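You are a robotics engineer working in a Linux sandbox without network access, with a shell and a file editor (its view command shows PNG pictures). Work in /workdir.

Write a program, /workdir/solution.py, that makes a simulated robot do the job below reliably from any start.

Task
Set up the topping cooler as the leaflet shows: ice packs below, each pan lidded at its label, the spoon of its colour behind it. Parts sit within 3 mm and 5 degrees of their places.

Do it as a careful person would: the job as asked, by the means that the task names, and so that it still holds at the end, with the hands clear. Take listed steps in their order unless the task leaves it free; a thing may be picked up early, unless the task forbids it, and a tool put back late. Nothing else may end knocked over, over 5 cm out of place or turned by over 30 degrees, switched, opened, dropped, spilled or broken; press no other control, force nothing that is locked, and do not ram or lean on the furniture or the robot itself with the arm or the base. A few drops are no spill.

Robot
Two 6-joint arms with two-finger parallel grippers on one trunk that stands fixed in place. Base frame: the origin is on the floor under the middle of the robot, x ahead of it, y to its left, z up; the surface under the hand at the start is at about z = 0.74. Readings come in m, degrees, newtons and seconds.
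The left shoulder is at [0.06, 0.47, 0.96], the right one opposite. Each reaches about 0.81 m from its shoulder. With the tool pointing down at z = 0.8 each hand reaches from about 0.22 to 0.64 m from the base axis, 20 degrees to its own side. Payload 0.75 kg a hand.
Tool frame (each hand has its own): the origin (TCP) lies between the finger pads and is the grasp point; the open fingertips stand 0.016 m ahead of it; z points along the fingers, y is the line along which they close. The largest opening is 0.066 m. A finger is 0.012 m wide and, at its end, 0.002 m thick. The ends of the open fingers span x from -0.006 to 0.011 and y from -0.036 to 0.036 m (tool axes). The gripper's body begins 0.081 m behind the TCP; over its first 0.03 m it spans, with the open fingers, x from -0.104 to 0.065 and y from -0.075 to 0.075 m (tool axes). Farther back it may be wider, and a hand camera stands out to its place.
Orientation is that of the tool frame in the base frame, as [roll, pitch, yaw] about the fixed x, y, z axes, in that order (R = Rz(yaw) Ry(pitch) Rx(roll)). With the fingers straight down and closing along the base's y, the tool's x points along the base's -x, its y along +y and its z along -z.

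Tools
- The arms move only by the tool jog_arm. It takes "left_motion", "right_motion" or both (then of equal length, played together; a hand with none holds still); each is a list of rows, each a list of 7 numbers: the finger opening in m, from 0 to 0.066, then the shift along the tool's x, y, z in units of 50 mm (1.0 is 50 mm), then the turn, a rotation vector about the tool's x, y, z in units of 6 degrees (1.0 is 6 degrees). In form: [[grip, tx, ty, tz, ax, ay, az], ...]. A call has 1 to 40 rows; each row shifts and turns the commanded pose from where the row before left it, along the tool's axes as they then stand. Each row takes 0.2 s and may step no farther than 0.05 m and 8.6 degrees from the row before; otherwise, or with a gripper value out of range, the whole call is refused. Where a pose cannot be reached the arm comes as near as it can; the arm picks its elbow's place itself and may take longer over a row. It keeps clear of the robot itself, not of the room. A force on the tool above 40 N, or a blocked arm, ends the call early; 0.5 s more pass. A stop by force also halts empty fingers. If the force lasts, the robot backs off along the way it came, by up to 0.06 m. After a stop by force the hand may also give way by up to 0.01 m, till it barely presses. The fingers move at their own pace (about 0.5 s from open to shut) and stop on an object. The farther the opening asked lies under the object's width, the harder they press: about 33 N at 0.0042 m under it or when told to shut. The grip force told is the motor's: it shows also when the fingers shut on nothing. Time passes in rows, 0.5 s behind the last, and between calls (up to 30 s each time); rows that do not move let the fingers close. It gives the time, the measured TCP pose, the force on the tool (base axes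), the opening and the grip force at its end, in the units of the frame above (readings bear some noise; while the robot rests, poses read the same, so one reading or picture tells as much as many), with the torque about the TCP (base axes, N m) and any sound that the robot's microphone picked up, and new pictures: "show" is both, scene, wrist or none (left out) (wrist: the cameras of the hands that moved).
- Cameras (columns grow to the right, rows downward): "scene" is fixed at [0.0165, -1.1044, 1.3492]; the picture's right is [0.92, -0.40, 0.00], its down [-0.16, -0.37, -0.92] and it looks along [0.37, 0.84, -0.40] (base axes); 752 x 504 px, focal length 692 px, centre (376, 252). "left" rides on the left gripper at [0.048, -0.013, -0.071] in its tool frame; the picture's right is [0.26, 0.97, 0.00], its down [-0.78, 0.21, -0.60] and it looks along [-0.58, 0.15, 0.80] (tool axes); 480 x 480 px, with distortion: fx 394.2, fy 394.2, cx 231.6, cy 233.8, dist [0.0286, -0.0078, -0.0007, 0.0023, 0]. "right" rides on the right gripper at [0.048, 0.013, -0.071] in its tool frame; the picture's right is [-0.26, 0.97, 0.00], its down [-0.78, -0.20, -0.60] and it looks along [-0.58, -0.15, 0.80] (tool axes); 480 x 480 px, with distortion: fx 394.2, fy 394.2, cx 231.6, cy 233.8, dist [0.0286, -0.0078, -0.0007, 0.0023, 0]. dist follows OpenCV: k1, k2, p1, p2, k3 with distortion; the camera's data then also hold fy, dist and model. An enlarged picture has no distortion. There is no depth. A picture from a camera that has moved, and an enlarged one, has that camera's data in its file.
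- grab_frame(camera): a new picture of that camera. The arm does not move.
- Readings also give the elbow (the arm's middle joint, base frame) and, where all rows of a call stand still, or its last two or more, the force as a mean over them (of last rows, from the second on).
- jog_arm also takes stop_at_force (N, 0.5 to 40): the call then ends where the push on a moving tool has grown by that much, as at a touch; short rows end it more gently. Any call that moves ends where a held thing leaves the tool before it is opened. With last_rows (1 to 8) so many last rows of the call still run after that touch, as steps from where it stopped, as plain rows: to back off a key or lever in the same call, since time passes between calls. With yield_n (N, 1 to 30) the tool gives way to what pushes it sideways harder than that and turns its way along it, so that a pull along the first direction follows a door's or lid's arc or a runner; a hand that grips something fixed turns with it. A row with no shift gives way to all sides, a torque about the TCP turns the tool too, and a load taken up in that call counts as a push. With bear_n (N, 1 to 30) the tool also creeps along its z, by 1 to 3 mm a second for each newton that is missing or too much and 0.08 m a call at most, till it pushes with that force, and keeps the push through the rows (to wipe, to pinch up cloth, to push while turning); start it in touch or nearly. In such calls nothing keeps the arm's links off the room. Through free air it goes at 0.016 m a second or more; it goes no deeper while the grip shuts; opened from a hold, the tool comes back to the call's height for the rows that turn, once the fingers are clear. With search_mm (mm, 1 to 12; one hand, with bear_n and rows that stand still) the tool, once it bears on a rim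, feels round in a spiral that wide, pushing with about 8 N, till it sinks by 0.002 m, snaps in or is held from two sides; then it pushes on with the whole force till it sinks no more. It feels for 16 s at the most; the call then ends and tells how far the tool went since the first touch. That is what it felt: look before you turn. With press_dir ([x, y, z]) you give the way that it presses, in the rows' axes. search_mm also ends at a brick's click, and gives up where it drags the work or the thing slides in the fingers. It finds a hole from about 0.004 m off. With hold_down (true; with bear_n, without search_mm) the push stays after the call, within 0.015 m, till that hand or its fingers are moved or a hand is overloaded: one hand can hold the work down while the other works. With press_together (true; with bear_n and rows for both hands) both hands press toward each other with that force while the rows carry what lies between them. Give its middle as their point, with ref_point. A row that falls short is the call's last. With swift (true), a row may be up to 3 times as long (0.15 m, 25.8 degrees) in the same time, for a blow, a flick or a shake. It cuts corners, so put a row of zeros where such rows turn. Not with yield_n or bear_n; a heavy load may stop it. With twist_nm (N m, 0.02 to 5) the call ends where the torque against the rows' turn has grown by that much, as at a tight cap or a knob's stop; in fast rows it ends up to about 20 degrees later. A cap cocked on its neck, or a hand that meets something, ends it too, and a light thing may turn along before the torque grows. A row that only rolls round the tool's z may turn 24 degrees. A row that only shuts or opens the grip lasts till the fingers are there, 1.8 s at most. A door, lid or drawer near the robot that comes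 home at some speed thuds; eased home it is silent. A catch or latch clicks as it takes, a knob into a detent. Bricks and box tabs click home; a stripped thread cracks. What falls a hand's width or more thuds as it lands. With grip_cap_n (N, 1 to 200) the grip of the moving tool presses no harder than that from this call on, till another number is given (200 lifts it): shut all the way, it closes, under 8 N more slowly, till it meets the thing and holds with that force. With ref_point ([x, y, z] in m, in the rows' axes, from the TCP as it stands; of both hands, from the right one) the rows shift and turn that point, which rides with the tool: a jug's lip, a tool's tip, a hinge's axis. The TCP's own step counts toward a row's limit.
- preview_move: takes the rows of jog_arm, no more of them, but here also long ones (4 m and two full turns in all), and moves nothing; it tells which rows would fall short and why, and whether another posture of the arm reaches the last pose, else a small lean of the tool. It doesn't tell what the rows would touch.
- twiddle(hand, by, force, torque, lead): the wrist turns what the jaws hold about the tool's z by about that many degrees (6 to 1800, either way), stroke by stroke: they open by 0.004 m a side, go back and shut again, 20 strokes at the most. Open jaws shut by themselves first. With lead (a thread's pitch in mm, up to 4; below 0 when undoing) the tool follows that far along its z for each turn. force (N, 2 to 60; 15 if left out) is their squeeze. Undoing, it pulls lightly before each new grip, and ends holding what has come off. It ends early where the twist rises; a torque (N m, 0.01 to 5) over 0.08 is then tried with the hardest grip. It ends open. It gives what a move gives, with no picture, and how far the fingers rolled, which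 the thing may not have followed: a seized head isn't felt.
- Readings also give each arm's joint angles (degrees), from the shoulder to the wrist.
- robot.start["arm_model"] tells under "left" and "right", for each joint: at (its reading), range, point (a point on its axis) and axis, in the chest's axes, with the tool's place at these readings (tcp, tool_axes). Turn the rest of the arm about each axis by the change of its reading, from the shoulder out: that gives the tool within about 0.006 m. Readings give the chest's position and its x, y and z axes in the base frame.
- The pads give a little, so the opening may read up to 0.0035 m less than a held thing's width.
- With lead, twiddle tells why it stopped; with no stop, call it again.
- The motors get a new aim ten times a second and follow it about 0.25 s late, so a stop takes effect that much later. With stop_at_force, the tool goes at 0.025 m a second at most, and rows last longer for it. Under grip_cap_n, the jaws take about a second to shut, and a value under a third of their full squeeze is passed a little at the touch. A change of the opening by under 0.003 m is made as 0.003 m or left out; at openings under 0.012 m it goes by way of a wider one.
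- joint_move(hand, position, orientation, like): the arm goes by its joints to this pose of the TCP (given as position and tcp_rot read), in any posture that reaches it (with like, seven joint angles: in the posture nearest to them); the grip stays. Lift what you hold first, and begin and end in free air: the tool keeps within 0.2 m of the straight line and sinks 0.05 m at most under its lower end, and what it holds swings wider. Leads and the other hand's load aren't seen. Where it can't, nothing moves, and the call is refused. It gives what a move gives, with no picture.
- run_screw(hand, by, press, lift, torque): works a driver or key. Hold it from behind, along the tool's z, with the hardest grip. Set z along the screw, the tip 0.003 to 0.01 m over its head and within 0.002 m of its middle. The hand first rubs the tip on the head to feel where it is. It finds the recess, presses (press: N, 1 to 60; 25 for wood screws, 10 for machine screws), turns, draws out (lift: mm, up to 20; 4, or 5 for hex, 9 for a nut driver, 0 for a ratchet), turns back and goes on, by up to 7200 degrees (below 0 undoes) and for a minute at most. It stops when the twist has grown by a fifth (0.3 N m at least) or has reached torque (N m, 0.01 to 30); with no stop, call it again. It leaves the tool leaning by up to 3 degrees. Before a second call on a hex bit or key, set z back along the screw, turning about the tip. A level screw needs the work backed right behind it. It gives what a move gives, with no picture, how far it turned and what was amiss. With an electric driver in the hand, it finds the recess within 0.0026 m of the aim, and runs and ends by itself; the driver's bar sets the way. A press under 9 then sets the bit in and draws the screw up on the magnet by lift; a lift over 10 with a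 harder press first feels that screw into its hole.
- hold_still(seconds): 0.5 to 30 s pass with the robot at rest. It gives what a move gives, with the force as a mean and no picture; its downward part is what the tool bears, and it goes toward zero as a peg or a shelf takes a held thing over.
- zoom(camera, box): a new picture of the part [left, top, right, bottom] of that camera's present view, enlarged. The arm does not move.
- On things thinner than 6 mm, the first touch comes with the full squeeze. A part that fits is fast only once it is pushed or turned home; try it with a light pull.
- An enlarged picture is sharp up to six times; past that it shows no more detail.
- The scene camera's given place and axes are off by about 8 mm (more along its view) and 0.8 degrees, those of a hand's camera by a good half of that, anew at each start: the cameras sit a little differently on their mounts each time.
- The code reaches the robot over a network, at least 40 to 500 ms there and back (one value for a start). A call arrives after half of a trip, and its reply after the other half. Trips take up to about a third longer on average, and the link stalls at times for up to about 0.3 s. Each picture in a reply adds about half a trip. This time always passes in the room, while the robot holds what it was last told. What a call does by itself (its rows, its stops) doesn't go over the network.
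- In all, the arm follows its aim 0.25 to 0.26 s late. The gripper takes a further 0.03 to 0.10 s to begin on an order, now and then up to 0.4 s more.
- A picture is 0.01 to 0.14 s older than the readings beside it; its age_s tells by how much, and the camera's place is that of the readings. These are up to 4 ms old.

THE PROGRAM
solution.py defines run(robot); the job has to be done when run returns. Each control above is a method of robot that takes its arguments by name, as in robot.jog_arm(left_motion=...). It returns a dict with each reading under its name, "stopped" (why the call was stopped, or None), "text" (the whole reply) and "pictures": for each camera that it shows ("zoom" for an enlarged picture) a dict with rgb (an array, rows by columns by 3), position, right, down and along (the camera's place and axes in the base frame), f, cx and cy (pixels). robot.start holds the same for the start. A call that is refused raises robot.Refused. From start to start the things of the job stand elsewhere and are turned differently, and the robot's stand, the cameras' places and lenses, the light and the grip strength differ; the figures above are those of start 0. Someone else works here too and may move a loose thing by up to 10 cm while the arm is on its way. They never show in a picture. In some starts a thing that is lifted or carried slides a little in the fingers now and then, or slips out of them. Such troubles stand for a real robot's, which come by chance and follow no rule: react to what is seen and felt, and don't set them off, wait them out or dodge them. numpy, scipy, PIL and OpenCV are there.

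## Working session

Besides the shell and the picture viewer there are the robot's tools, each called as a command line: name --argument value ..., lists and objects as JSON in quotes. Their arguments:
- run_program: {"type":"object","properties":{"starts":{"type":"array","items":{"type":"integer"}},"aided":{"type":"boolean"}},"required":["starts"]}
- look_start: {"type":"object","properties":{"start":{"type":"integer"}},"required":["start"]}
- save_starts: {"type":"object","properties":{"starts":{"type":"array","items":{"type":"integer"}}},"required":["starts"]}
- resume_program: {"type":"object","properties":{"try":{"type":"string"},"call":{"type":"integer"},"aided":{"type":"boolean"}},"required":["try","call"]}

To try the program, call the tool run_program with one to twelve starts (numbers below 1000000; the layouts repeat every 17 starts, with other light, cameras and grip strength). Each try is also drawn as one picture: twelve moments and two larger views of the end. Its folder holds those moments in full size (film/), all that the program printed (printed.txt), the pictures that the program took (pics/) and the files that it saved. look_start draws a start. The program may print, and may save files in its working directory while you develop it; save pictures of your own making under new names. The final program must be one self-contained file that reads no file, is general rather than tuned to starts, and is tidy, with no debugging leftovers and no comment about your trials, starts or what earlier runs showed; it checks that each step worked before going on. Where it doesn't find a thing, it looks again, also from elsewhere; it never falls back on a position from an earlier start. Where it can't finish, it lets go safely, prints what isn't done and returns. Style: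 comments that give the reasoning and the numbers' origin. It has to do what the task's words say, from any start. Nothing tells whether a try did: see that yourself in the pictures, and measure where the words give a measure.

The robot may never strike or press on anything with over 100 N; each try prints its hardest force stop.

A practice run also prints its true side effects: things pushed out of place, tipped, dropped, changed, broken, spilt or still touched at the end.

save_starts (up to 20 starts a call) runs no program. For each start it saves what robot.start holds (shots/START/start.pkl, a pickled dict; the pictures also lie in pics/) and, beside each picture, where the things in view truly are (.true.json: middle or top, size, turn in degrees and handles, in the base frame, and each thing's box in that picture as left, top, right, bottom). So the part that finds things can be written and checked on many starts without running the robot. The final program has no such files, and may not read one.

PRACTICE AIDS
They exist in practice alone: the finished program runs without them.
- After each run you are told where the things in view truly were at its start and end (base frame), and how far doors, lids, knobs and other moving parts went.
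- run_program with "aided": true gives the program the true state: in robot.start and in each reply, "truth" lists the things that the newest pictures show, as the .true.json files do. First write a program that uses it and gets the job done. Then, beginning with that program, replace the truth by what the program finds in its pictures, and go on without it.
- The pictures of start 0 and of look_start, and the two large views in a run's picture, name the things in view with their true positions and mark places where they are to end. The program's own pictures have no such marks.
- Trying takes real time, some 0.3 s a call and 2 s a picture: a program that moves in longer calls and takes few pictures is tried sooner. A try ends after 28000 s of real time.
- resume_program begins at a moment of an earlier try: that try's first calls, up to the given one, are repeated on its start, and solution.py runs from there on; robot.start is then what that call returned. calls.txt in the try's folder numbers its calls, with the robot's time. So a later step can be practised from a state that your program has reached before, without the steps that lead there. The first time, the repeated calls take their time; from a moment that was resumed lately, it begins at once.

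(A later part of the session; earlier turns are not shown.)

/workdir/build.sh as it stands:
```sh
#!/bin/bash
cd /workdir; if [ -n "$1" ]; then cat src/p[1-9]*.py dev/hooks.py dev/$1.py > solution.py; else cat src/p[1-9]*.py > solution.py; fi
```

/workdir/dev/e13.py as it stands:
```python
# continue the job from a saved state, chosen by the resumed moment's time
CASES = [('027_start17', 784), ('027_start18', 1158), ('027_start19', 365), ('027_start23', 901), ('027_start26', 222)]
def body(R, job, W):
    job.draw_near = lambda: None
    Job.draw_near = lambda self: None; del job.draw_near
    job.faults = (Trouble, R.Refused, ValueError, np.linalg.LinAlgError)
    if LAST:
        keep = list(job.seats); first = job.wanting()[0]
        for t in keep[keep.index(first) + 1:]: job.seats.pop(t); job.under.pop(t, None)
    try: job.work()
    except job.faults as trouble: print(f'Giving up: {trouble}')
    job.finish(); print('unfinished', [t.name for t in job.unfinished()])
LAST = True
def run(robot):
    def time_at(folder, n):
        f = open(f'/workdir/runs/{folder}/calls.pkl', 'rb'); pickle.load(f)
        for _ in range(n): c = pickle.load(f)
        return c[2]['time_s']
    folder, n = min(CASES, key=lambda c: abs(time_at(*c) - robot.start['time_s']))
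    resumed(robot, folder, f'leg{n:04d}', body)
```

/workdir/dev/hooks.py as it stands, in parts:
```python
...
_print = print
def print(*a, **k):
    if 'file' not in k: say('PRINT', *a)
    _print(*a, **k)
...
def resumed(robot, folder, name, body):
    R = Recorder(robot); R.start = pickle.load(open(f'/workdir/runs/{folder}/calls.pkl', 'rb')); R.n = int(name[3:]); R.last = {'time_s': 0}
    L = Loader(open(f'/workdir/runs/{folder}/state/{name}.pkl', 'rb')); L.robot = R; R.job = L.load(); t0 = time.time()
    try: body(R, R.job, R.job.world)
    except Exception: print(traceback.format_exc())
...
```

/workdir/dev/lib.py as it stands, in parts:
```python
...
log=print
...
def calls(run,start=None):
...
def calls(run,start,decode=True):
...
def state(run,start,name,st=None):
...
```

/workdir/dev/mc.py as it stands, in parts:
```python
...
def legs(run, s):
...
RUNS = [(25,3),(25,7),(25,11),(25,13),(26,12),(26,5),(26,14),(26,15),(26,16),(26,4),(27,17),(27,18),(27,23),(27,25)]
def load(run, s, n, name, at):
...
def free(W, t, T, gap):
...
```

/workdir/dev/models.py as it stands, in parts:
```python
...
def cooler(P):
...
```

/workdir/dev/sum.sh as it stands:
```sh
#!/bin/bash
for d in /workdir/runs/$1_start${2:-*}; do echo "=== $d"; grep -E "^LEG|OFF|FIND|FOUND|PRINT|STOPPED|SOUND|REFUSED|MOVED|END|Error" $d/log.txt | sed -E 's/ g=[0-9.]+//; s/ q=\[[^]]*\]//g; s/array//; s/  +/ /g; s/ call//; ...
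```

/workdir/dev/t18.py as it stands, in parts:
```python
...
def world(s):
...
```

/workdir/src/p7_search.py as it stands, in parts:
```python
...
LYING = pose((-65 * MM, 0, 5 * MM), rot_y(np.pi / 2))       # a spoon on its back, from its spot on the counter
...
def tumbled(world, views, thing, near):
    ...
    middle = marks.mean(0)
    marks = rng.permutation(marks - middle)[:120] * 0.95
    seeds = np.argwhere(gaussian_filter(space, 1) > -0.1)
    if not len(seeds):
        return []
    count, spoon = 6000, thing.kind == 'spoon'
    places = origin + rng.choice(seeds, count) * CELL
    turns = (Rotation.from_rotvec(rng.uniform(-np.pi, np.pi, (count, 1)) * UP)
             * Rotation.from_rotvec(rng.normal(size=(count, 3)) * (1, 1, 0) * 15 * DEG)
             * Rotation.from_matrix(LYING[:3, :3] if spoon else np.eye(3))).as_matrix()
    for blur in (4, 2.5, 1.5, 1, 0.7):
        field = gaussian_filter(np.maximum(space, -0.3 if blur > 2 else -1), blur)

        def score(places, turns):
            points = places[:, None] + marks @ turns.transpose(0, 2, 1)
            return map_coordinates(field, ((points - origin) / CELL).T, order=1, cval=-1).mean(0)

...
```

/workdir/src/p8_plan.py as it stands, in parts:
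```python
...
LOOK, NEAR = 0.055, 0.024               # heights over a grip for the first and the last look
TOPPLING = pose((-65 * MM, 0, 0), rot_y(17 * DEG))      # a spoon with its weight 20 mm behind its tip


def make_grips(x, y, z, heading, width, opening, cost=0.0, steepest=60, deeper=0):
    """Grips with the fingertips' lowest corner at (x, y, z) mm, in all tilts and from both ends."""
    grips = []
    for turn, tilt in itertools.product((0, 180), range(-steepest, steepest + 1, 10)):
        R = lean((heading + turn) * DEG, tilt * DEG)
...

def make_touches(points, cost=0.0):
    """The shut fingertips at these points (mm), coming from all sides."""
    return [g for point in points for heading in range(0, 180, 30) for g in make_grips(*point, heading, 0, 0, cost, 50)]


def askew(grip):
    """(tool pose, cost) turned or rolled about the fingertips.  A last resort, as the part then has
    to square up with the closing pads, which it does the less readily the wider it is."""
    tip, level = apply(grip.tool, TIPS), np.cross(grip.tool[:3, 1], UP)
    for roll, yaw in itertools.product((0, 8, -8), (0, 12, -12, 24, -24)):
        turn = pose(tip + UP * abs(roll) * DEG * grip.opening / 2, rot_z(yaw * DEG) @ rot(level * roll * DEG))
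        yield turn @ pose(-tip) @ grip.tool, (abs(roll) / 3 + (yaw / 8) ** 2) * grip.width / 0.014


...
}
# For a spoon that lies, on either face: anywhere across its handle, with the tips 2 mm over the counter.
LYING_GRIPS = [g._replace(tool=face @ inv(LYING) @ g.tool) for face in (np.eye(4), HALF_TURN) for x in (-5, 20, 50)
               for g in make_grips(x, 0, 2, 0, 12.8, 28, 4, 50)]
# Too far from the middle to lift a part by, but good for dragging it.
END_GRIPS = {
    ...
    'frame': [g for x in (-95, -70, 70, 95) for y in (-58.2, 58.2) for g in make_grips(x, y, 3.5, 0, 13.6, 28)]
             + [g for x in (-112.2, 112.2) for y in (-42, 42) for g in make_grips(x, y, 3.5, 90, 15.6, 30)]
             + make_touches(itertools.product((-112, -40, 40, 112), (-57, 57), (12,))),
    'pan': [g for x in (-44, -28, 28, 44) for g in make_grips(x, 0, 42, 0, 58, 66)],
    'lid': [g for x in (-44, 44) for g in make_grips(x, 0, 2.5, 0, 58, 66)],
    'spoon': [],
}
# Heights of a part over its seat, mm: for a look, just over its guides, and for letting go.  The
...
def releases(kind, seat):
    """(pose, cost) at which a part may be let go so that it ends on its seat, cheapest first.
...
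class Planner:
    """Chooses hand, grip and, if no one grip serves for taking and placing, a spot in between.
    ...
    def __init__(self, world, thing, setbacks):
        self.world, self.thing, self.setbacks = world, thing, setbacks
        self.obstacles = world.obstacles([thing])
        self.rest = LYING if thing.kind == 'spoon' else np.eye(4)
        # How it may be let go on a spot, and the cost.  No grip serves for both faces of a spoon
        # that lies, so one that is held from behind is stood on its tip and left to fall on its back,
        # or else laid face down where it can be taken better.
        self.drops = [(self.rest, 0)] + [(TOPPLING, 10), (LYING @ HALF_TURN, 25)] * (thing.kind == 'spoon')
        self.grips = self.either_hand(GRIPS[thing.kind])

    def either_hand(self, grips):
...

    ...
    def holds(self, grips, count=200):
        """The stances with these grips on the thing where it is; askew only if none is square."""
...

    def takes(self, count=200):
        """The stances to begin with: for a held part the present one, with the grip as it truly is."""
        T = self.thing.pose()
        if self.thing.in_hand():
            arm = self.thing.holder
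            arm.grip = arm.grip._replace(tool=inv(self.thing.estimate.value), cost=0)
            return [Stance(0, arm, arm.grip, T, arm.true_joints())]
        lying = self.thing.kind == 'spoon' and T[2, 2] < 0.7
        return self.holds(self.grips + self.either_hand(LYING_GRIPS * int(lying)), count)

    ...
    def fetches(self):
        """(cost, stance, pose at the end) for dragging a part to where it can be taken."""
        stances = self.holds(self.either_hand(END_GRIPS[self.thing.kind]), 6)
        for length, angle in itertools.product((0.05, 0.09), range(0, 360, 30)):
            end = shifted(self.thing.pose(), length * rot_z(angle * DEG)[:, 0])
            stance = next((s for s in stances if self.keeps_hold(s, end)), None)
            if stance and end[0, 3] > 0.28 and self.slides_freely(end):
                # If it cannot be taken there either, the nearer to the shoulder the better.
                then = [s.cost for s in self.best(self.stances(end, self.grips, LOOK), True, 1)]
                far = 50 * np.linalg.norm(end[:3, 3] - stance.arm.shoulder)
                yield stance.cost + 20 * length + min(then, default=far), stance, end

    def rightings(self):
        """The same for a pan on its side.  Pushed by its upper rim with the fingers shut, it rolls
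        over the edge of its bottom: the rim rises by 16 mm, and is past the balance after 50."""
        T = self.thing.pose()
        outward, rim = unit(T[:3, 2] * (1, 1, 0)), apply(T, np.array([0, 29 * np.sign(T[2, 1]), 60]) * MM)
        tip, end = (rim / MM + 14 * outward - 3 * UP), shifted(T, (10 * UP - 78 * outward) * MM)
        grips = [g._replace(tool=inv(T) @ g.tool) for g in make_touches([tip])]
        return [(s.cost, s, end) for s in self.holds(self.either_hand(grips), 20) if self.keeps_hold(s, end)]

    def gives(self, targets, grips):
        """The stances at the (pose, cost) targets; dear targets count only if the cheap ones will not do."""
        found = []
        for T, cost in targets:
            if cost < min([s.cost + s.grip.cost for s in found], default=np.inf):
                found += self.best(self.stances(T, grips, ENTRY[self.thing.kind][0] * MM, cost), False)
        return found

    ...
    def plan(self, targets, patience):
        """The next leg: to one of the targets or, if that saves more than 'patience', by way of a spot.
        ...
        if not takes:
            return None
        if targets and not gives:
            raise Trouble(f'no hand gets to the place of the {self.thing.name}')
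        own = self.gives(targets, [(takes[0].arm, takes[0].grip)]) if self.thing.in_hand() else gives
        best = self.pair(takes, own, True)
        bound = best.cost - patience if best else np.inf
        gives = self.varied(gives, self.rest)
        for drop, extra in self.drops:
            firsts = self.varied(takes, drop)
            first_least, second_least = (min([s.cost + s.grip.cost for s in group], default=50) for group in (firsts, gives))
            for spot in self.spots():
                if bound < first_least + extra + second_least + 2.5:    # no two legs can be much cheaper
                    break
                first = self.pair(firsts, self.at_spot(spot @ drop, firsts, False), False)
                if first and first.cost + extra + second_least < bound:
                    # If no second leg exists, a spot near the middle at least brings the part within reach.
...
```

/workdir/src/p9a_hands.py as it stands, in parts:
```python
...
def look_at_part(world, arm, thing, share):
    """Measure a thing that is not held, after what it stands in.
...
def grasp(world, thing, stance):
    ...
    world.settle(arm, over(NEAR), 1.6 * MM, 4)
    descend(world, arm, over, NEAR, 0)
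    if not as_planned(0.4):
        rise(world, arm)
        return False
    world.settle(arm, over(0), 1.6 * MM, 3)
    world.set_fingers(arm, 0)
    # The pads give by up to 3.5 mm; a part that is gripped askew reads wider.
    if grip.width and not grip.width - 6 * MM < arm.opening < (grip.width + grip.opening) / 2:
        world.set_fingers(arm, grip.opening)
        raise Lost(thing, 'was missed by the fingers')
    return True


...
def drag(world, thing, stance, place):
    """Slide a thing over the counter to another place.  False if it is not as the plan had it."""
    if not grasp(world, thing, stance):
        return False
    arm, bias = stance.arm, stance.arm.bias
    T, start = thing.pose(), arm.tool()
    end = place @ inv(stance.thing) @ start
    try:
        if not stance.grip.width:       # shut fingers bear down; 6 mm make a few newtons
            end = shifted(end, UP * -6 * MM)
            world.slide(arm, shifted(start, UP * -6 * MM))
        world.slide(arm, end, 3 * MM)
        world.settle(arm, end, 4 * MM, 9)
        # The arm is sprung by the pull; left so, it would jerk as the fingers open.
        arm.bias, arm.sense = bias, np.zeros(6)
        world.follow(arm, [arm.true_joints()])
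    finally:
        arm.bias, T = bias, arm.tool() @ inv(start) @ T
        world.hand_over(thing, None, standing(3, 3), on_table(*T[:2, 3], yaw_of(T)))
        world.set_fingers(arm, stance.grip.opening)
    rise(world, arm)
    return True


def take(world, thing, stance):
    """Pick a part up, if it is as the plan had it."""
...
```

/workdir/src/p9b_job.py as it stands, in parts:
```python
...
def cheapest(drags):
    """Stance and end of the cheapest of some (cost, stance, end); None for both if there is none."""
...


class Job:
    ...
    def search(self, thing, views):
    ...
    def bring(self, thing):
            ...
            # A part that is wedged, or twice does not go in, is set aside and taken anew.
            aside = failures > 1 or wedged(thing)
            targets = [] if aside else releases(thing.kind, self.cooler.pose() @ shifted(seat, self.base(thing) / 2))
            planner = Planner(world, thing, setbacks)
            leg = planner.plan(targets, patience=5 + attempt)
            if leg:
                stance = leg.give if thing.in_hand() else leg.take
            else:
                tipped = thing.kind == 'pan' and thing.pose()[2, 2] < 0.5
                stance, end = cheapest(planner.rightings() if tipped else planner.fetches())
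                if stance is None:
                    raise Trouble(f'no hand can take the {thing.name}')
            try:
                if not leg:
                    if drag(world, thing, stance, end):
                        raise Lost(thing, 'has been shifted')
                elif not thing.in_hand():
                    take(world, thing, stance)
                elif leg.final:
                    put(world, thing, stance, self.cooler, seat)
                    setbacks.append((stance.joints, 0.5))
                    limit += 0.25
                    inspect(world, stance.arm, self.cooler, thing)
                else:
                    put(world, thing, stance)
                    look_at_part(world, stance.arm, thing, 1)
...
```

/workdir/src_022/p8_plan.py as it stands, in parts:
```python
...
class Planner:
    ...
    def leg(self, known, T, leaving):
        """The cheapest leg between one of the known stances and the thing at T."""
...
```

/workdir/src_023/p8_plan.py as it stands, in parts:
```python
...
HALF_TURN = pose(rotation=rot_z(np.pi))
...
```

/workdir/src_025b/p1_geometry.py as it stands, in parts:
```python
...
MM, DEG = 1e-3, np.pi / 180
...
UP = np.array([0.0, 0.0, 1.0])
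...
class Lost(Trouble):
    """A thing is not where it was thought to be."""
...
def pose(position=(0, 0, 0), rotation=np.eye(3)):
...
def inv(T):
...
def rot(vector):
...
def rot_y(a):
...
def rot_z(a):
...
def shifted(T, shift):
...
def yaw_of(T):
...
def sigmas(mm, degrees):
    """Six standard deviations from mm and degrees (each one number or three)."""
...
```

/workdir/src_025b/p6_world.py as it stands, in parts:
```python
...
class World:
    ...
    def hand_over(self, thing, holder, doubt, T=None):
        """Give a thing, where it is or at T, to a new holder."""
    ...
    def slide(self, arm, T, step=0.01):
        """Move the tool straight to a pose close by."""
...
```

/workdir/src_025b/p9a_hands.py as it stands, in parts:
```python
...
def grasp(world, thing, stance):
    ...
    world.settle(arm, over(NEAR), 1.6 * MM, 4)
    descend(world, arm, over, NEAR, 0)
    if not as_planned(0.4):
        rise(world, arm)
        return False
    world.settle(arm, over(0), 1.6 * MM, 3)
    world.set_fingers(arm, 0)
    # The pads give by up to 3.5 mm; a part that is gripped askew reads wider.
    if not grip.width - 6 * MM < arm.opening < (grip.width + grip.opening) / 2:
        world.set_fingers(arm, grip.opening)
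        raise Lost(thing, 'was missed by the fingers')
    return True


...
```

resume_program --try "027_start26" --call 222 --aided true

```text
start 26: the program crashed; ended at 433 s after 0 calls; force stops 0; side effects: none; picture: runs/028_start26/film.png
truly, at the start (base frame, m): ice pack middle [0.389, 0.155, 0.75], turned -96.0 degrees; ice pack middle [0.561, 0.294, 0.75], turned -143.0 degrees; pan frame middle [0.753, 0.326, 0.746], turned -94.0 degrees; strawberry pan middle [0.461, -0.413, 0.77], turned -103.0 degrees; topping lid middle [0.617, -0.183, 0.753], turned 91.0 degrees; red topping spoon middle [0.484, 0.405, 0.81], turned -83.0 degrees; blueberry pan middle [0.475, -0.185, 0.77], turned -67.0 degrees; topping lid middle [0.654, -0.268, 0.753], turned -90.0 degrees; blue topping spoon middle [0.528, 0.41, 0.81], turned -83.0 degrees; chocolate chip pan middle [0.487, -0.299, 0.77], turned -98.0 degrees; topping lid middle [0.766, -0.365, 0.753], turned -77.0 degrees; brown topping spoon middle [0.439, 0.399, 0.81], turned -83.0 degrees; topping cooler middle [0.544, 0.02, 0.776], turned -90.0 degrees
truly, at the end (base frame, m): ice pack middle [0.51, -0.02, 0.762], turned -90.0 degrees; ice pack middle [0.511, 0.095, 0.762], turned -91.0 degrees; pan frame middle [0.836, 0.346, 0.746], turned -95.0 degrees; strawberry pan middle [0.461, -0.413, 0.77], turned -103.0 degrees; topping lid middle [0.617, -0.183, 0.753], turned 91.0 degrees; red topping spoon middle [0.484, 0.405, 0.81], turned -83.0 degrees; blueberry pan middle [0.475, -0.185, 0.77], turned -67.0 degrees; topping lid middle [0.654, -0.268, 0.753], turned -90.0 degrees; blue topping spoon middle [0.528, 0.41, 0.81], turned -83.0 degrees; chocolate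 chip pan middle [0.487, -0.299, 0.77], turned -98.0 degrees; topping lid middle [0.766, -0.365, 0.753], turned -77.0 degrees; brown topping spoon middle [0.439, 0.399, 0.81], turned -83.0 degrees; spoon drying stand middle [0.479, 0.404, 0.765], turned -83.0 degrees
Traceback (most recent call last):
  File "solution.py", line 2682, in run
    folder, n = min(CASES, key=lambda c: abs(time_at(*c) - robot.start['time_s']))
                ~~~^^^^^^^^^^^^^^^^^^^^^^^^^^^^^^^^^^^^^^^^^^^^^^^^^^^^^^^^^^^^^^^
  File "solution.py", line 2682, in <lambda>
    folder, n = min(CASES, key=lambda c: abs(time_at(*c) - robot.start['time_s']))
                                             ~~~~~~~^^^^
  File "solution.py", line 2681, in time_at
    return c[2]['time_s']
           ~~~~^^^^^^^^^^
KeyError: 'time_s'
```

resume_program --try "027_start19" --call 365 --aided true

```text
start 19: the program crashed; ended at 782 s after 0 calls; force stops 0; side effects: none; picture: runs/029_start19/film.png
truly, at the start (base frame, m): ice pack middle [0.425, 0.281, 0.75], turned -107.0 degrees; ice pack middle [0.537, 0.322, 0.75], turned -119.0 degrees; pan frame middle [0.772, 0.393, 0.746], turned -6.0 degrees; strawberry pan middle [0.51, -0.355, 0.77], turned -89.0 degrees; topping lid middle [0.582, -0.131, 0.753], turned -116.0 degrees; red topping spoon middle [0.413, 0.44, 0.81], turned -86.0 degrees; blueberry pan middle [0.379, -0.051, 0.77], turned -88.0 degrees; topping lid middle [0.716, -0.238, 0.753], turned -88.0 degrees; blue topping spoon middle [0.458, 0.443, 0.81], turned -86.0 degrees; chocolate chip pan middle [0.406, -0.177, 0.77], turned -117.0 degrees; topping lid middle [0.652, -0.35, 0.753], turned -118.0 degrees; brown topping spoon middle [0.368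, 0.436, 0.81], turned -86.0 degrees; topping cooler middle [0.544, 0.07, 0.776], turned -90.0 degrees
truly, at the end (base frame, m): ice pack middle [0.529, 0.002, 0.762], turned 99.0 degrees; ice pack middle [0.511, 0.115, 0.762], turned -81.0 degrees; pan frame middle [0.52, 0.057, 0.804], turned 99.0 degrees; strawberry pan middle [0.51, -0.355, 0.77], turned -89.0 degrees; red topping spoon middle [0.413, 0.44, 0.81], turned -86.0 degrees; blueberry pan middle [0.379, -0.051, 0.77], turned -88.0 degrees; topping lid middle [0.716, -0.238, 0.753], turned -88.0 degrees; blue topping spoon middle [0.458, 0.443, 0.81], turned -86.0 degrees; chocolate chip pan middle [0.325, -0.203, 0.767], turned 27.0 degrees; topping lid middle [0.652, -0.35, 0.753], turned -118.0 degrees; brown topping spoon middle [0.368, 0.436, 0.81], turned -86.0 degrees; spoon drying stand middle [0.409, 0.439, 0.765], turned -86.0 degrees
Traceback (most recent call last):
  File "solution.py", line 2682, in run
    folder, n = min(CASES, key=lambda c: abs(time_at(*c) - robot.start['time_s']))
                ~~~^^^^^^^^^^^^^^^^^^^^^^^^^^^^^^^^^^^^^^^^^^^^^^^^^^^^^^^^^^^^^^^
  File "solution.py", line 2682, in <lambda>
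    folder, n = min(CASES, key=lambda c: abs(time_at(*c) - robot.start['time_s']))
                                             ~~~~~~~^^^^
  File "solution.py", line 2681, in time_at
    return c[2]['time_s']
           ~~~~^^^^^^^^^^
KeyError: 'time_s'
```

```bash
cd /workdir && python3 - <<'E'
s = open('dev/e13.py').read(); i = s.index('def run(robot)')
s = s[:i] + '''def run(robot):
    def mark(reply):
        return np.array(next(iter(reply['pictures'].values()))['position'] if reply.get('pictures') else reply['left_position'])
    def mark_at(folder, n):
        f = open(f'/workdir/runs/{folder}/calls.pkl', 'rb'); pickle.load(f)
        for _ in range(n): c = pickle.load(f)
        return mark(c[2])
    folder, n = min(CASES, key=lambda c: np.linalg.norm(mark_at(*c) - mark(robot.start)))
    _print(folder, n)
    resumed(robot, folder, f'leg{n:04d}', body)
'''
open('dev/e13.py', 'w').write(s)
E
./build.sh e13
```

```text
(no output)
```

resume_program --try "027_start26" --call 222 --aided true

```text
start 26: the program ran to its end; ended at 4153 s after 1610 calls; force stops 0; side effects: none; picture: runs/030_start26/film.png
truly, at the start (base frame, m): ice pack middle [0.389, 0.155, 0.75], turned -96.0 degrees; ice pack middle [0.561, 0.294, 0.75], turned -143.0 degrees; pan frame middle [0.753, 0.326, 0.746], turned -94.0 degrees; strawberry pan middle [0.461, -0.413, 0.77], turned -103.0 degrees; topping lid middle [0.617, -0.183, 0.753], turned 91.0 degrees; red topping spoon middle [0.484, 0.405, 0.81], turned -83.0 degrees; blueberry pan middle [0.475, -0.185, 0.77], turned -67.0 degrees; topping lid middle [0.654, -0.268, 0.753], turned -90.0 degrees; blue topping spoon middle [0.528, 0.41, 0.81], turned -83.0 degrees; chocolate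 chip pan middle [0.487, -0.299, 0.77], turned -98.0 degrees; topping lid middle [0.766, -0.365, 0.753], turned -77.0 degrees; brown topping spoon middle [0.439, 0.399, 0.81], turned -83.0 degrees; topping cooler middle [0.544, 0.02, 0.776], turned -90.0 degrees
truly, at the end (base frame, m): ice pack middle [0.51, -0.02, 0.762], turned -90.0 degrees; ice pack middle [0.511, 0.095, 0.762], turned -91.0 degrees; pan frame middle [0.836, 0.346, 0.746], turned -95.0 degrees; strawberry pan middle [0.461, -0.413, 0.77], turned -103.0 degrees; topping lid middle [0.617, -0.183, 0.753], turned 91.0 degrees; red topping spoon middle [0.484, 0.405, 0.81], turned -83.0 degrees; blueberry pan middle [0.475, -0.185, 0.77], turned -67.0 degrees; topping lid middle [0.654, -0.268, 0.753], turned -90.0 degrees; blue topping spoon middle [0.528, 0.41, 0.81], turned -83.0 degrees; chocolate chip pan middle [0.487, -0.299, 0.77], turned -98.0 degrees; topping lid middle [0.766, -0.365, 0.753], turned -77.0 degrees; brown topping spoon middle [0.439, 0.399, 0.81], turned -83.0 degrees; spoon drying stand middle [0.479, 0.404, 0.765], turned -83.0 degrees
027_start26 222
the frame has been shifted; trying again
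the frame has been shifted; trying again
the frame has been shifted; trying again
the frame has been shifted; trying again
the frame has been shifted; trying again
the frame has been shifted; trying again
the frame has been shifted; trying again
the frame has been shifted; trying again
the frame has been shifted; trying again
the frame has been shifted; trying again
the frame has been shifted; trying again
the frame has been shifted; trying again
the frame has been shifted; trying again
the frame has been shifted; trying again
the frame has been shifted; trying again
the frame has been shifted; trying again
the frame has been shifted; trying again
the left arm was stopped (row 39 (row 39: joint 4, 6 at its end (1 is at the shoulder); short by 0.012 m and 3.0 degrees)); trying again
the frame has been shifted; trying again
the frame has been shifted; trying again
the frame has been shifted; trying again
the frame has been shifted; trying again
the frame has been shifted; trying again
the frame has been shifted; trying again
the frame has been shifted; trying again
the frame has been shifted; trying again
the frame has been shifted; trying again
the frame has been shifted; trying again
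the frame has been shifted; trying again
the frame has been shifted; trying again
the frame has been shifted; trying again
the frame has been shifted; trying again
the frame has been shifted; trying again
the frame has been shifted; trying again
the left arm was stopped (row 38 (row 38: the arm can't take that pose from this posture; short by 0.007 m and 1.0 degrees)); trying again
the frame has been shifted; trying again
the frame has been shifted; trying again
the frame has been shifted; trying again
the left arm was stopped (row 6 (row 6: the arm can't take that pose from this posture; short by 0.021 m and 6.0 degrees)); trying again
the frame has been shifted; trying again
the frame has been shifted; trying again
Giving up: the frame could not be seated
unfinished ['frame']
```

resume_program --try "027_start19" --call 365 --aided true

```text
start 19: the program ran to its end; ended at 1371 s after 254 calls; force stops 0; side effects: none; picture: runs/031_start19/film.png
truly, at the start (base frame, m): ice pack middle [0.425, 0.281, 0.75], turned -107.0 degrees; ice pack middle [0.537, 0.322, 0.75], turned -119.0 degrees; pan frame middle [0.772, 0.393, 0.746], turned -6.0 degrees; strawberry pan middle [0.51, -0.355, 0.77], turned -89.0 degrees; topping lid middle [0.582, -0.131, 0.753], turned -116.0 degrees; red topping spoon middle [0.413, 0.44, 0.81], turned -86.0 degrees; blueberry pan middle [0.379, -0.051, 0.77], turned -88.0 degrees; topping lid middle [0.716, -0.238, 0.753], turned -88.0 degrees; blue topping spoon middle [0.458, 0.443, 0.81], turned -86.0 degrees; chocolate chip pan middle [0.406, -0.177, 0.77], turned -117.0 degrees; topping lid middle [0.652, -0.35, 0.753], turned -118.0 degrees; brown topping spoon middle [0.368, 0.436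, 0.81], turned -86.0 degrees; topping cooler middle [0.544, 0.07, 0.776], turned -90.0 degrees
truly, at the end (base frame, m): ice pack middle [0.6, 0.026, 0.762], turned 122.0 degrees; ice pack middle [0.541, 0.123, 0.762], turned -58.0 degrees; pan frame middle [0.569, 0.075, 0.804], turned 122.0 degrees; strawberry pan middle [0.51, -0.355, 0.77], turned -89.0 degrees; topping lid middle [0.612, -0.142, 0.753], turned -121.0 degrees; red topping spoon middle [0.413, 0.44, 0.81], turned -86.0 degrees; blueberry pan middle [0.379, -0.038, 0.77], turned -70.0 degrees; topping lid middle [0.716, -0.238, 0.753], turned -88.0 degrees; blue topping spoon middle [0.458, 0.443, 0.81], turned -86.0 degrees; chocolate chip pan middle [0.523, -0.076, 0.767], turned 32.0 degrees; topping lid middle [0.652, -0.35, 0.753], turned -118.0 degrees; brown topping spoon middle [0.368, 0.436, 0.81], turned -86.0 degrees; spoon drying stand middle [0.409, 0.439, 0.765], turned -86.0 degrees
027_start19 365
the brown pan has been shifted; trying again
the brown pan has been shifted; trying again
the brown pan has been shifted; trying again
the brown pan has been shifted; trying again
Giving up: no hand can take the brown pan
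unfinished ['brown pan']
```

```bash
cd /workdir && grep -n -m1 -A22 "LEG drag " runs/030_start26/log.txt | cut -c1-170; cd dev; python3 - <<'E'
from lib import *
import re
for run,s,base,arm in ((30,26,222,'left'),(31,19,365,'right')):
    st,cs=calls(run,s,False);log=open(f'/workdir/runs/{run:03d}_start{s}/log.txt').read()
    n=int(re.search(r'LEG dragged True (\d+)',log)[1])
    for k in range(n-9,n+1):
        name,kw,r=cs[k-base-1]
        if name=='jog_arm': print(run,k,len(kw.get(arm+'_motion',[])),r[arm+'_position'],r[arm+'_contact_force'],r[arm+'_gripper_width'])
E
```

```text
2:LEG drag 222 frame [0.839 0.347 0.74 ] [0.814 0.303 0.74 ] 85 left c=4.2 tilt=50 q=[-14  67  47  24  17 -29] None
3-      move 224 left 31 [-14.  61.  49.  19.  22. -24.] [ 0.   0.1 -0.3 -0.5  0.2  1. ]
4-   picture 225 left
5-    see frame True l294:0.81 [ 0.7  2.   0.1  0.   0.  -0.1]
6-      settle 227 [15.4  3.6  0.5] [ 0.1  0.2 -0.8 -0.6  0.5  1. ]
7-   picture 228 left
8-    see frame True l348:0.85 [ 0.2 -0.   0.1 -0.  -0.   0. ]
9-      settle 228 [0.5] [ 0.1  0.2 -0.8 -0.6  0.5  1. ]
10-      settle 229 [5.7 1.1] [ 0.1  0.3 -0.9 -0.6  0.4  1.1]
11-      settle 233 [6.9 2.  2.  2.1 1.8] [-0.   0.5 -1.  -1.5  0.5  1.6]
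12-   picture 234 left
13-    see frame True l277:0.85 [ 0.3 -0.3  0.   0.   0.   0.1]
14-      settle 234 [1.5] [-0.   0.5 -1.  -1.5  0.5  1.6]
15-      move 237 left 18 [-19.  65.  54.  44.  16. -52.] [-0.2 -0.1  0.1 -0.8 -0.3  1.1]
16-      settle 237 [3.2] [-0.   0.5 -1.  -1.5  0.5  1.6]
17-LEG dragged True 241 [0.814 0.308 0.74 ] 85.31996071858055 [([0.836, 0.346, 0.746], -95.0, 0)]
18-PRINT the frame has been shifted; trying again
19-FIND 241 frame [0.814 0.308 0.74 ]
20-      move 242 left 28 [-19. -14. 102.  -2. 100. -14.] [-0.4  0.1  0.   1.2  0.1 -1.7]
21-   picture 244 left
22-      move 245 left 11 [-17.  20.  69.  -1.  99.  -7.] [ 0.2 -0.2  0.2  1.   0.  -1.1]
23-   picture 246 left
24-      move 247 left 12 [-44.  21.  69.  -3.  99. -20.] [ 0.2 -0.2 -0.2  0.5 -0.2 -0.1]
30 232 2 [0.7687, 0.3269, 0.769] [0.3, 0.3, 0.8] 0.0
30 233 2 [0.7687, 0.3267, 0.7685] [2.9, 0.2, 3.5] 0.0
30 235 2 [0.7687, 0.3265, 0.7685] [2.4, 0.3, 3.1] 0.0
30 236 2 [0.7711, 0.3262, 0.7683] [-4.2, 1.7, 4.5] 0.0
30 237 19 [0.745, 0.2866, 0.7616] [4.4, -0.7, -4.7] 0.0
30 238 2 [0.7458, 0.2864, 0.7628] [2.6, -0.4, -0.7] 0.0
30 239 2 [0.7458, 0.2865, 0.7628] [3.5, -0.4, -0.5] 0.0
30 240 5 [0.7461, 0.2862, 0.7873] [5.7, -3.0, -3.9] 0.0
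30 241 5 [0.7458, 0.2863, 0.8185] [7.6, -2.7, -4.7] 0.0
31 373 2 [0.2853, -0.211, 0.8265] [1.3, 0.2, -0.6] 0.0
31 374 3 [0.2849, -0.211, 0.8146] [1.0, 0.9, 1.4] 0.0
31 376 2 [0.2849, -0.2113, 0.8144] [0.2, 0.4, 1.2] 0.0
31 377 2 [0.285, -0.2112, 0.8082] [-0.1, 1.1, 2.6] 0.0
31 378 28 [0.3531, -0.1762, 0.8181] [-3.0, -2.4, 0.5] 0.0
31 379 2 [0.352, -0.1777, 0.818] [-0.5, -1.8, -0.5] 0.0
31 380 2 [0.3521, -0.1775, 0.8181] [-1.2, -1.6, -0.4] 0.0
31 381 5 [0.3514, -0.1773, 0.8427] [-0.5, 0.2, -3.0] 0.0
31 382 5 [0.3506, -0.1782, 0.8731] [0.6, -0.9, -3.4] 0.0
```

```bash
cd /workdir && python3 - <<'E'
def sub(f, a, b):
    s = open(f).read(); assert s.count(a) == 1, (f, a, s.count(a)); open(f, 'w').write(s.replace(a, b))
def cut(f, a, b):
    s = open(f).read(); i = s.index(a); j = s.index(b, i); open(f, 'w').write(s[:i] + s[j:])
f = 'src/p8_plan.py'
cut(f, 'def make_touches', 'def askew')
cut(f, '    def rightings', '    def gives')
sub(f, """for g in make_grips(x, y, 3.5, 90, 15.6, 30)]
             + make_touches(itertools.product((-112, -40, 40, 112), (-57, 57), (12,))),""", """for g in make_grips(x, y, 3.5, 90, 15.6, 30)],""")
sub(f, "for y in (-42, 42) for g in make_grips(x, y, 3.5, 90, 15.6", "for y in (-42, -30, 30, 42) for g in make_grips(x, y, 3.5, 90, 15.6")
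cut(f, '# For a spoon that lies, on either face', '# Too far from')
sub(f, '# Too far from', """LYING_GRIPS = {
    # A spoon on either face: anywhere across its handle, with the tips 2 mm over the counter.
    'spoon': [g._replace(tool=face @ inv(LYING) @ g.tool) for face in (np.eye(4), HALF_TURN) for x in (-5, 20, 50)
              for g in make_grips(x, 0, 2, 0, 12.8, 28, 4, 50)],
    # A pan on either side: across its rim and its bottom.
    'pan': [g._replace(tool=pose(UP * 30 * MM, rot((side * np.pi / 2, 0, 0))) @ g.tool) for side in (-1, 1)
            for g in make_grips(0, 0, 11, 0, 60, 66, 4)],
}
# Too far from""")
sub(f, """    'spoon': [],
""", "")
sub(f, "END_GRIPS[self.thing.kind]", "END_GRIPS.get(self.thing.kind, [])")
sub(f, """        lying = self.thing.kind == 'spoon' and T[2, 2] < 0.7
        return self.holds(self.grips + self.either_hand(LYING_GRIPS * int(lying)), count)""", """        more = LYING_GRIPS.get(self.thing.kind, []) if T[2, 2] < 0.7 else []
        return self.holds(self.grips + self.either_hand(more), count)""")
cut(f, "        # How it may be let go on a spot, and the cost.", "        self.grips = ")
sub(f, "for drop, extra in self.drops:", "for drop, extra in [(self.rest, 0)] + DETOURS.get(self.thing.kind, []):")
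sub(f, """TOPPLING = pose((-65 * MM, 0, 0), rot_y(17 * DEG))      # a spoon with its weight 20 mm behind its tip
""", """TOPPLING = pose((-65 * MM, 0, 0), rot_y(17 * DEG))      # a spoon with its weight 20 mm behind its tip
ON_END = pose(np.array([-29, 0, 47.5]) * MM, rot_y(79 * DEG))       # a pan on the edges of collar and bottom
# Other ways to let go on a spot, and their cost, as no one grip turns a fallen part upright.  A spoon
# that is held from behind is stood on its tip and left to fall on its back, or else is first laid
# where it can be taken better.  A pan that lay on its side is stood on its end.
DETOURS = {'spoon': [(TOPPLING, 10), (LYING @ HALF_TURN, 25)], 'pan': [(ON_END, 25), (ON_END @ HALF_TURN, 25)]}
""")
f = 'src/p9a_hands.py'
cut(f, "        if not stance.grip.width:", "        world.slide(arm, end, 3")
sub(f, "if grip.width and not grip.width", "if not grip.width")
f = 'src/p9b_job.py'
sub(f, """                tipped = thing.kind == 'pan' and thing.pose()[2, 2] < 0.5
                stance, end = cheapest(planner.rightings() if tipped else planner.fetches())
                if stance is None:
""", """                stance, end = cheapest(planner.fetches())
                if stance is None or sum(cost for _, cost in setbacks) > 20:
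""")
sub(f, """                    if drag(world, thing, stance, end):
                        raise Lost(thing, 'has been shifted')
""", """                    if drag(world, thing, stance, end):
                        setbacks.append((stance.joints, 4))
                        look_at_part(world, stance.arm, thing, 1)
""")
f = 'src/p7_search.py'
sub(f, "rng.normal(size=(count, 3)) * (1, 1, 0) * 15 * DEG)", "rng.normal(size=(count, 3)) * (1, 1, 0) * rng.choice((15, 15, 60), (count, 1)) * DEG)")
E
./build.sh e13; cd dev; python3 - <<'E'
from lib import *
J=state(27,19,'leg0365');t=[t for t in J.world.things if t.name=='brown pan'][0]
for k in range(3):
    P=Planner(J.world,t,[]);t0=time.time();leg=P.plan(releases(t.kind,J.cooler.pose()@J.seats[t]),5)
    print(leg.cost,leg.final,leg.take.arm.name,leg.take.joints/DEG,leg.give.joints/DEG,leg.give.thing[:3,3],leg.give.thing[2,:3],time.time()-t0)
    J.world.hand_over(t,None,sigmas(1,1),leg.give.thing)
    if leg.final: break
E
cat > mc4.py <<'E'
from mc import *
from collections import Counter
rng = np.random.default_rng(2); res = Counter(); out = []
for run, s in RUNS + [(27, 19), (27, 26)]:
    n, name, at, to = next(l for l in legs(run, s) if l[1] == 'frame')
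    J, t = load(run, s, n, name, at); W = J.world; T0 = t.pose()
    for _ in range(25):
        T = shifted(T0, rot_z(rng.uniform(0, 2 * np.pi))[:, 0] * rng.uniform(0.05, 0.1))
        if not free(W, t, T, 0.008): continue
        W.hand_over(t, None, sigmas(0, 0), T); P = Planner(W, t, [])
        how = 'take' if P.takes(1) else 'drag' if cheapest(P.fetches())[0] else None
        res[how] += 1
        if not how: out.append((run, s, n, name, at, 'moved', T)); print(run, s, T[:2, 3], round(yaw_of(T) / DEG))
print(res); pickle.dump(out, open('farframes.pkl', 'wb'))
E
python3 mc4.py
```

```text
7.725583405560657 False right [  28.946   29.188  109.989   36.351   56.396 -109.202] [ 20.462  31.967 130.242 138.7    46.372   0.733] [ 0.435 -0.185  0.787] [0.982 0.    0.191] 5.495536804199219
3.059678607446281 True right [  22.728   50.554   62.684   22.762   85.681 -132.837] [ 54.014  48.479  72.388 -62.91   37.712 -89.716] [ 0.531 -0.023  0.777] [0.003 0.001 1.   ] 0.34589457511901855
25 3 [0.87  0.378] 82
25 3 [0.856 0.339] 82
25 3 [0.834 0.34 ] 82
25 3 [0.85  0.344] 82
26 12 [0.87  0.438] 76
27 26 [0.841 0.373] 86
27 26 [0.833 0.3  ] 86
Counter({'take': 233, 'drag': 51, None: 7})
```

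resume_program --try "027_start19" --call 365 --aided true

```text
start 19: the program ran to its end; ended at 1027 s after 123 calls; force stops 0; side effects: none; picture: runs/032_start19/film.png
truly, at the start (base frame, m): ice pack middle [0.425, 0.281, 0.75], turned -107.0 degrees; ice pack middle [0.537, 0.322, 0.75], turned -119.0 degrees; pan frame middle [0.772, 0.393, 0.746], turned -6.0 degrees; strawberry pan middle [0.51, -0.355, 0.77], turned -89.0 degrees; topping lid middle [0.582, -0.131, 0.753], turned -116.0 degrees; red topping spoon middle [0.413, 0.44, 0.81], turned -86.0 degrees; blueberry pan middle [0.379, -0.051, 0.77], turned -88.0 degrees; topping lid middle [0.716, -0.238, 0.753], turned -88.0 degrees; blue topping spoon middle [0.458, 0.443, 0.81], turned -86.0 degrees; chocolate chip pan middle [0.406, -0.177, 0.77], turned -117.0 degrees; topping lid middle [0.652, -0.35, 0.753], turned -118.0 degrees; brown topping spoon middle [0.368, 0.436, 0.81], turned -86.0 degrees; topping cooler middle [0.544, 0.07, 0.776], turned -90.0 degrees
truly, at the end (base frame, m): ice pack middle [0.529, 0.002, 0.762], turned 99.0 degrees; ice pack middle [0.511, 0.115, 0.762], turned -81.0 degrees; pan frame middle [0.52, 0.058, 0.804], turned 99.0 degrees; strawberry pan middle [0.51, -0.355, 0.77], turned -89.0 degrees; topping lid middle [0.582, -0.131, 0.753], turned -116.0 degrees; red topping spoon middle [0.413, 0.44, 0.81], turned -86.0 degrees; blueberry pan middle [0.379, -0.051, 0.77], turned -88.0 degrees; topping lid middle [0.716, -0.238, 0.753], turned -88.0 degrees; blue topping spoon middle [0.458, 0.443, 0.81], turned -86.0 degrees; chocolate chip pan middle [0.532, -0.02, 0.806], turned -81.0 degrees; topping lid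 middle [0.652, -0.35, 0.753], turned -118.0 degrees; brown topping spoon middle [0.368, 0.436, 0.81], turned -86.0 degrees; spoon drying stand middle [0.409, 0.439, 0.765], turned -86.0 degrees
027_start19 365
the brown pan is not where it was; trying again
unfinished []
```

```bash
cd /workdir && grep -E "^LEG|^leg|FIND|FOUND|PRINT|SOUND|see brown" runs/032_start19/log.txt | sed -E 's/ g=[0-9.]+//; s/ q=\[[^]]*\]//g; s/array//; s/  +/ /g; s/ call//' | cut -c1-165 | head -24
```

```text
LEG 365 t=0 brown pan right at [ 0.351 -0.191 0.761] c=1.5 tilt=31 -> spot [ 0.435 -0.185 0.787] c=1.7 tilt=61F (6s)
 see brown pan True r113:0.56 r113:0.56 [-0.1 0.4 1.6 -0.1 -0. -0. ]
 see brown pan True r133:0.60 r136:0.59 [ 0.3 0.4 0.4 -0.2 0. -0.1]
 see brown pan True r122:0.53 r123:0.66 [ 0.5 0.5 0.1 -0.3 0.2 -0.1]
 see brown pan True r109:0.78 [ 0.4 -0.8 0.8 -1.2 0.1 -0.4]
leg 376 t=803 brown pan right at [ 0.349 -0.195 0.79 ] c=0.0 tilt=31 -> spot [0.325 0.075 0.787] c=2.1 tilt=61F (1s)
 see brown pan True r109:0.49 r110:0.49 r110:0.49 [-0.1 -0. 0. 0. -0.1 0. ]
 see brown pan False r127:0.30 r127:0.31 [0. 0. 0. 0. 0. 0.]
PRINT the brown pan is not where it was; trying again
FIND 388 brown pan [0.326 0.074 0.787]
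FOUND 413 brown pan [0.35 0.06 0.793] 152 [ 0.975 -0.002 0.221] None [([0.35, 0.063, 0.793], -118.0, 78)] 52s
LEG 413 t=893 brown pan left at [0.325 0.074 0.786] c=0.8 tilt=17F -> spot [ 0.3 -0.2 0.74] c=3.9 tilt=60 (2s)
 see brown pan True l118:0.70 [ 0.4 -0.6 0.1 -0. -0.2 -0. ]
 see brown pan True l152:0.49 l152:0.49 [ 0.3 -0.1 0.1 -0.2 0. -0.1]
 see brown pan True l104:0.83 [ 0.2 0.2 -0.1 0. -0. 0. ]
 see brown pan True l109:0.84 [ 0.7 0.2 -0.3 0.2 0.2 0.2]
leg 426 t=919 brown pan left at [0.325 0.075 0.815] c=0.0 tilt=18F -> spot [ 0.3 -0.2 0.74] c=3.9 tilt=60 (1s)
 see brown pan True l108:0.85 [ 0. 0. -0. 0. -0. 0.]
 see brown pan True l53:0.82 [ 0.1 0.5 0.2 -0. 0. 0.3]
LEG 436 t=939 brown pan right at [ 0.301 -0.2 0.74 ] c=0.4 tilt=30F -> seat [ 0.531 -0.023 0.777] c=0.5 tilt=30F (0s)
 see brown pan True r107:0.59 r107:0.59 [-0.8 0.4 0.3 -0. -0. 0.3]
 see brown pan True r122:0.71 [-1.9 -0. 0. 0. 0. 0. ]
 see brown pan True r125:0.76 [ 1.8 0.3 0. -0. 0. -0. ]
 see brown pan True r111:0.78 [ 0.1 -0.4 -0.1 -0.2 0.2 0.1]
```

resume_program --try "027_start23" --call 901 --aided true

```text
start 23: the program ran to its end; ended at 1792 s after 133 calls; force stops 0; side effects: none; picture: runs/033_start23/film.png
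truly, at the start (base frame, m): ice pack middle [0.477, 0.283, 0.75], turned -92.0 degrees; ice pack middle [0.552, 0.251, 0.75], turned -90.0 degrees; pan frame middle [0.767, 0.318, 0.746], turned -166.0 degrees; strawberry pan middle [0.434, -0.382, 0.77], turned -67.0 degrees; topping lid middle [0.586, -0.181, 0.753], turned -104.0 degrees; red topping spoon middle [0.495, 0.428, 0.81], turned -92.0 degrees; blueberry pan middle [0.395, -0.176, 0.77], turned -88.0 degrees; topping lid middle [0.623, -0.293, 0.753], turned -87.0 degrees; blue topping spoon middle [0.54, 0.426, 0.81], turned -92.0 degrees; chocolate chip pan middle [0.426, -0.268, 0.77], turned -79.0 degrees; topping lid middle [0.7, -0.4, 0.753], turned -95.0 degrees; brown topping spoon middle [0.45, 0.429, 0.81], turned -92.0 degrees; spoon drying stand middle [0.491, 0.428, 0.765], turned -92.0 degrees
truly, at the end (base frame, m): pan frame middle [0.51, 0.038, 0.804], turned -90.0 degrees; strawberry pan middle [0.511, 0.116, 0.806], turned -90.0 degrees; topping lid middle [0.51, -0.041, 0.843], turned -91.0 degrees; red topping spoon middle [0.495, 0.428, 0.81], turned -92.0 degrees; blueberry pan middle [0.51, 0.037, 0.806], turned 90.0 degrees; topping lid middle [0.511, 0.037, 0.843], turned -90.0 degrees; blue topping spoon middle [0.602, 0.035, 0.821], turned -90.0 degrees; chocolate chip pan middle [0.51, -0.041, 0.806], turned -91.0 degrees; topping lid middle [0.512, 0.116, 0.843], turned -91.0 degrees; brown topping spoon middle [0.602, -0.043, 0.821], turned -90.0 degrees; spoon drying stand middle [0.49, 0.428, 0.765], turned -92.0 degrees
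027_start23 901
the blue spoon is not where it was; trying again
unfinished []
```

```bash
cd /workdir && grep -E "^LEG|^leg|FIND|FOUND|PRINT|SOUND|OFF.*spoon|see blue spoon" runs/033_start23/log.txt | sed -E 's/ g=[0-9.]+//; s/ q=\[[^]]*\]//g; s/array//; s/  +/ /g; s/ call//' | cut -c1-150 | head -44
```

```text
LEG 901 t=0 blue spoon left at [0.598 0.355 0.746] c=0.3 tilt=10F -> spot [0.3 0.185 0.745] c=0.5 tilt=10F (4s)
 see blue spoon True l86:0.78 [ 0.4 1.8 -1. 0.2 -0. 0. ]
 see blue spoon True l94:0.75 [ 0.1 -0.1 -0.1 0. 0. 0. ]
 see blue spoon True l117:0.73 [-0. 0.2 0.1 0. 0. 0. ]
 see blue spoon True l68:0.78 [ 0.4 -0.2 0.2 -0.4 -0.5 -0.1]
leg 913 t=1552 blue spoon left at [0.596 0.357 0.779] c=0.0 tilt=10F -> spot [0.3 0.185 0.745] c=0.3 tilt=10F (2s)
 see blue spoon True l67:0.79 [-0.2 0.2 -0.1 0.1 0.1 -0.1]
 see blue spoon True l78:0.79 [ 0. -0.5 0.7 0.2 -0. 0. ]
LEG 924 t=1573 blue spoon right at [0.301 0.185 0.745] c=3.3 tilt=40 -> spot [0.3 0.185 0.74 ] c=2.1 tilt=67F (4s)
 see blue spoon True r58:0.85 [ 0. 0. 0.6 0.2 0. -0. ]
 see blue spoon True r75:0.75 [ 0.4 0.1 1. -0. -0.2 -0.1]
 see blue spoon True r63:0.74 [-0. 0.1 -0.1 -0. -0.1 -0. ]
 see blue spoon True r29:0.81 [ 0.1 0.4 0.1 0.1 -0.1 -0.2]
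leg 945 t=1610 blue spoon right at [0.296 0.182 0.775] c=0.0 tilt=40 -> spot [0.3 0.185 0.74 ] c=2.2 tilt=67F (1s)
 see blue spoon True r29:0.82 [-0.2 0.3 0. 0.1 0.1 0. ]
 see blue spoon False r41:0.11 r41:0.14 [0. 0. 0. 0. 0. 0.]
PRINT the blue spoon is not where it was; trying again
FIND 955 blue spoon [0.299 0.185 0.74 ]
FOUND 981 blue spoon [0.295 0.12 0.745] -92 [-1. 0. -0.001] None [([0.298, 0.121, 0.745], 178.0, 90)] 55s
LEG 981 t=1690 blue spoon left at [0.297 0.185 0.745] c=0.9 tilt=30F -> seat [0.599 0.038 0.756] c=3.6 tilt=58 (0s)
 see blue spoon True l64:0.81 [ 0.6 0.5 -0.9 -0.1 0. 0. ]
 see blue spoon True l69:0.82 [0.3 0.2 0.1 0.1 0. 0. ]
 see blue spoon True l70:0.71 [ 0.6 0.3 0. -0.1 0.1 0. ]
 see blue spoon True l48:0.83 [-2.4 1.9 -0.2 0.7 1. 0.1]
leg 994 t=1714 blue spoon left at [0.298 0.185 0.777] c=0.0 tilt=30F -> seat [0.599 0.038 0.756] c=3.7 tilt=59 (0s)
 see blue spoon True l48:0.79 s64:0.89 [ 1. -0.5 -0.1 -0.2 -1. 0. ]
 see blue spoon True l48:0.84 s64:0.88 [ 0.1 -0.2 0. -0.1 -0. -0. ]
 see blue spoon True l48:0.84 s27:0.91 [ 0. -0.2 0. -0.1 -0. 0.1]
 see blue spoon True s40:0.89 l27:0.81 [-0.3 -0.8 -0.2 -0.2 0.1 0.1]
 OFF left blue spoon [ 1.8 -0.4 -0.2] 2.2 TRUE (([ 1.1, -2. , 0. ]), 0.0, 2)
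 see blue spoon True s40:0.90 r27:0.85 [-0. 0. -0.1 0. -0. -0.1]
 OFF right brown spoon [ 1.8 -0.5 -0.2] 2.9 TRUE (([ 1.1, -1. , 0. ]), 0.0, 3)
 OFF right blue spoon [ 1.8 -0.4 -0.3] 2.2 TRUE (([ 1.1, -2. , 0. ]), 0.0, 2)
 see blue spoon True s40:0.89 l27:0.81 [-0.1 -0.2 0.1 -0.1 0. 0. ]
 OFF left brown spoon [ 1.9 -0.4 -0.1] 2.9 TRUE (([ 1.1, -1. , 0. ]), 0.0, 3)
 OFF left blue spoon [ 1.8 -0.5 -0.2] 2.2 TRUE (([ 1.1, -2. , 0. ]), 0.0, 2)
PRINT unfinished []
```

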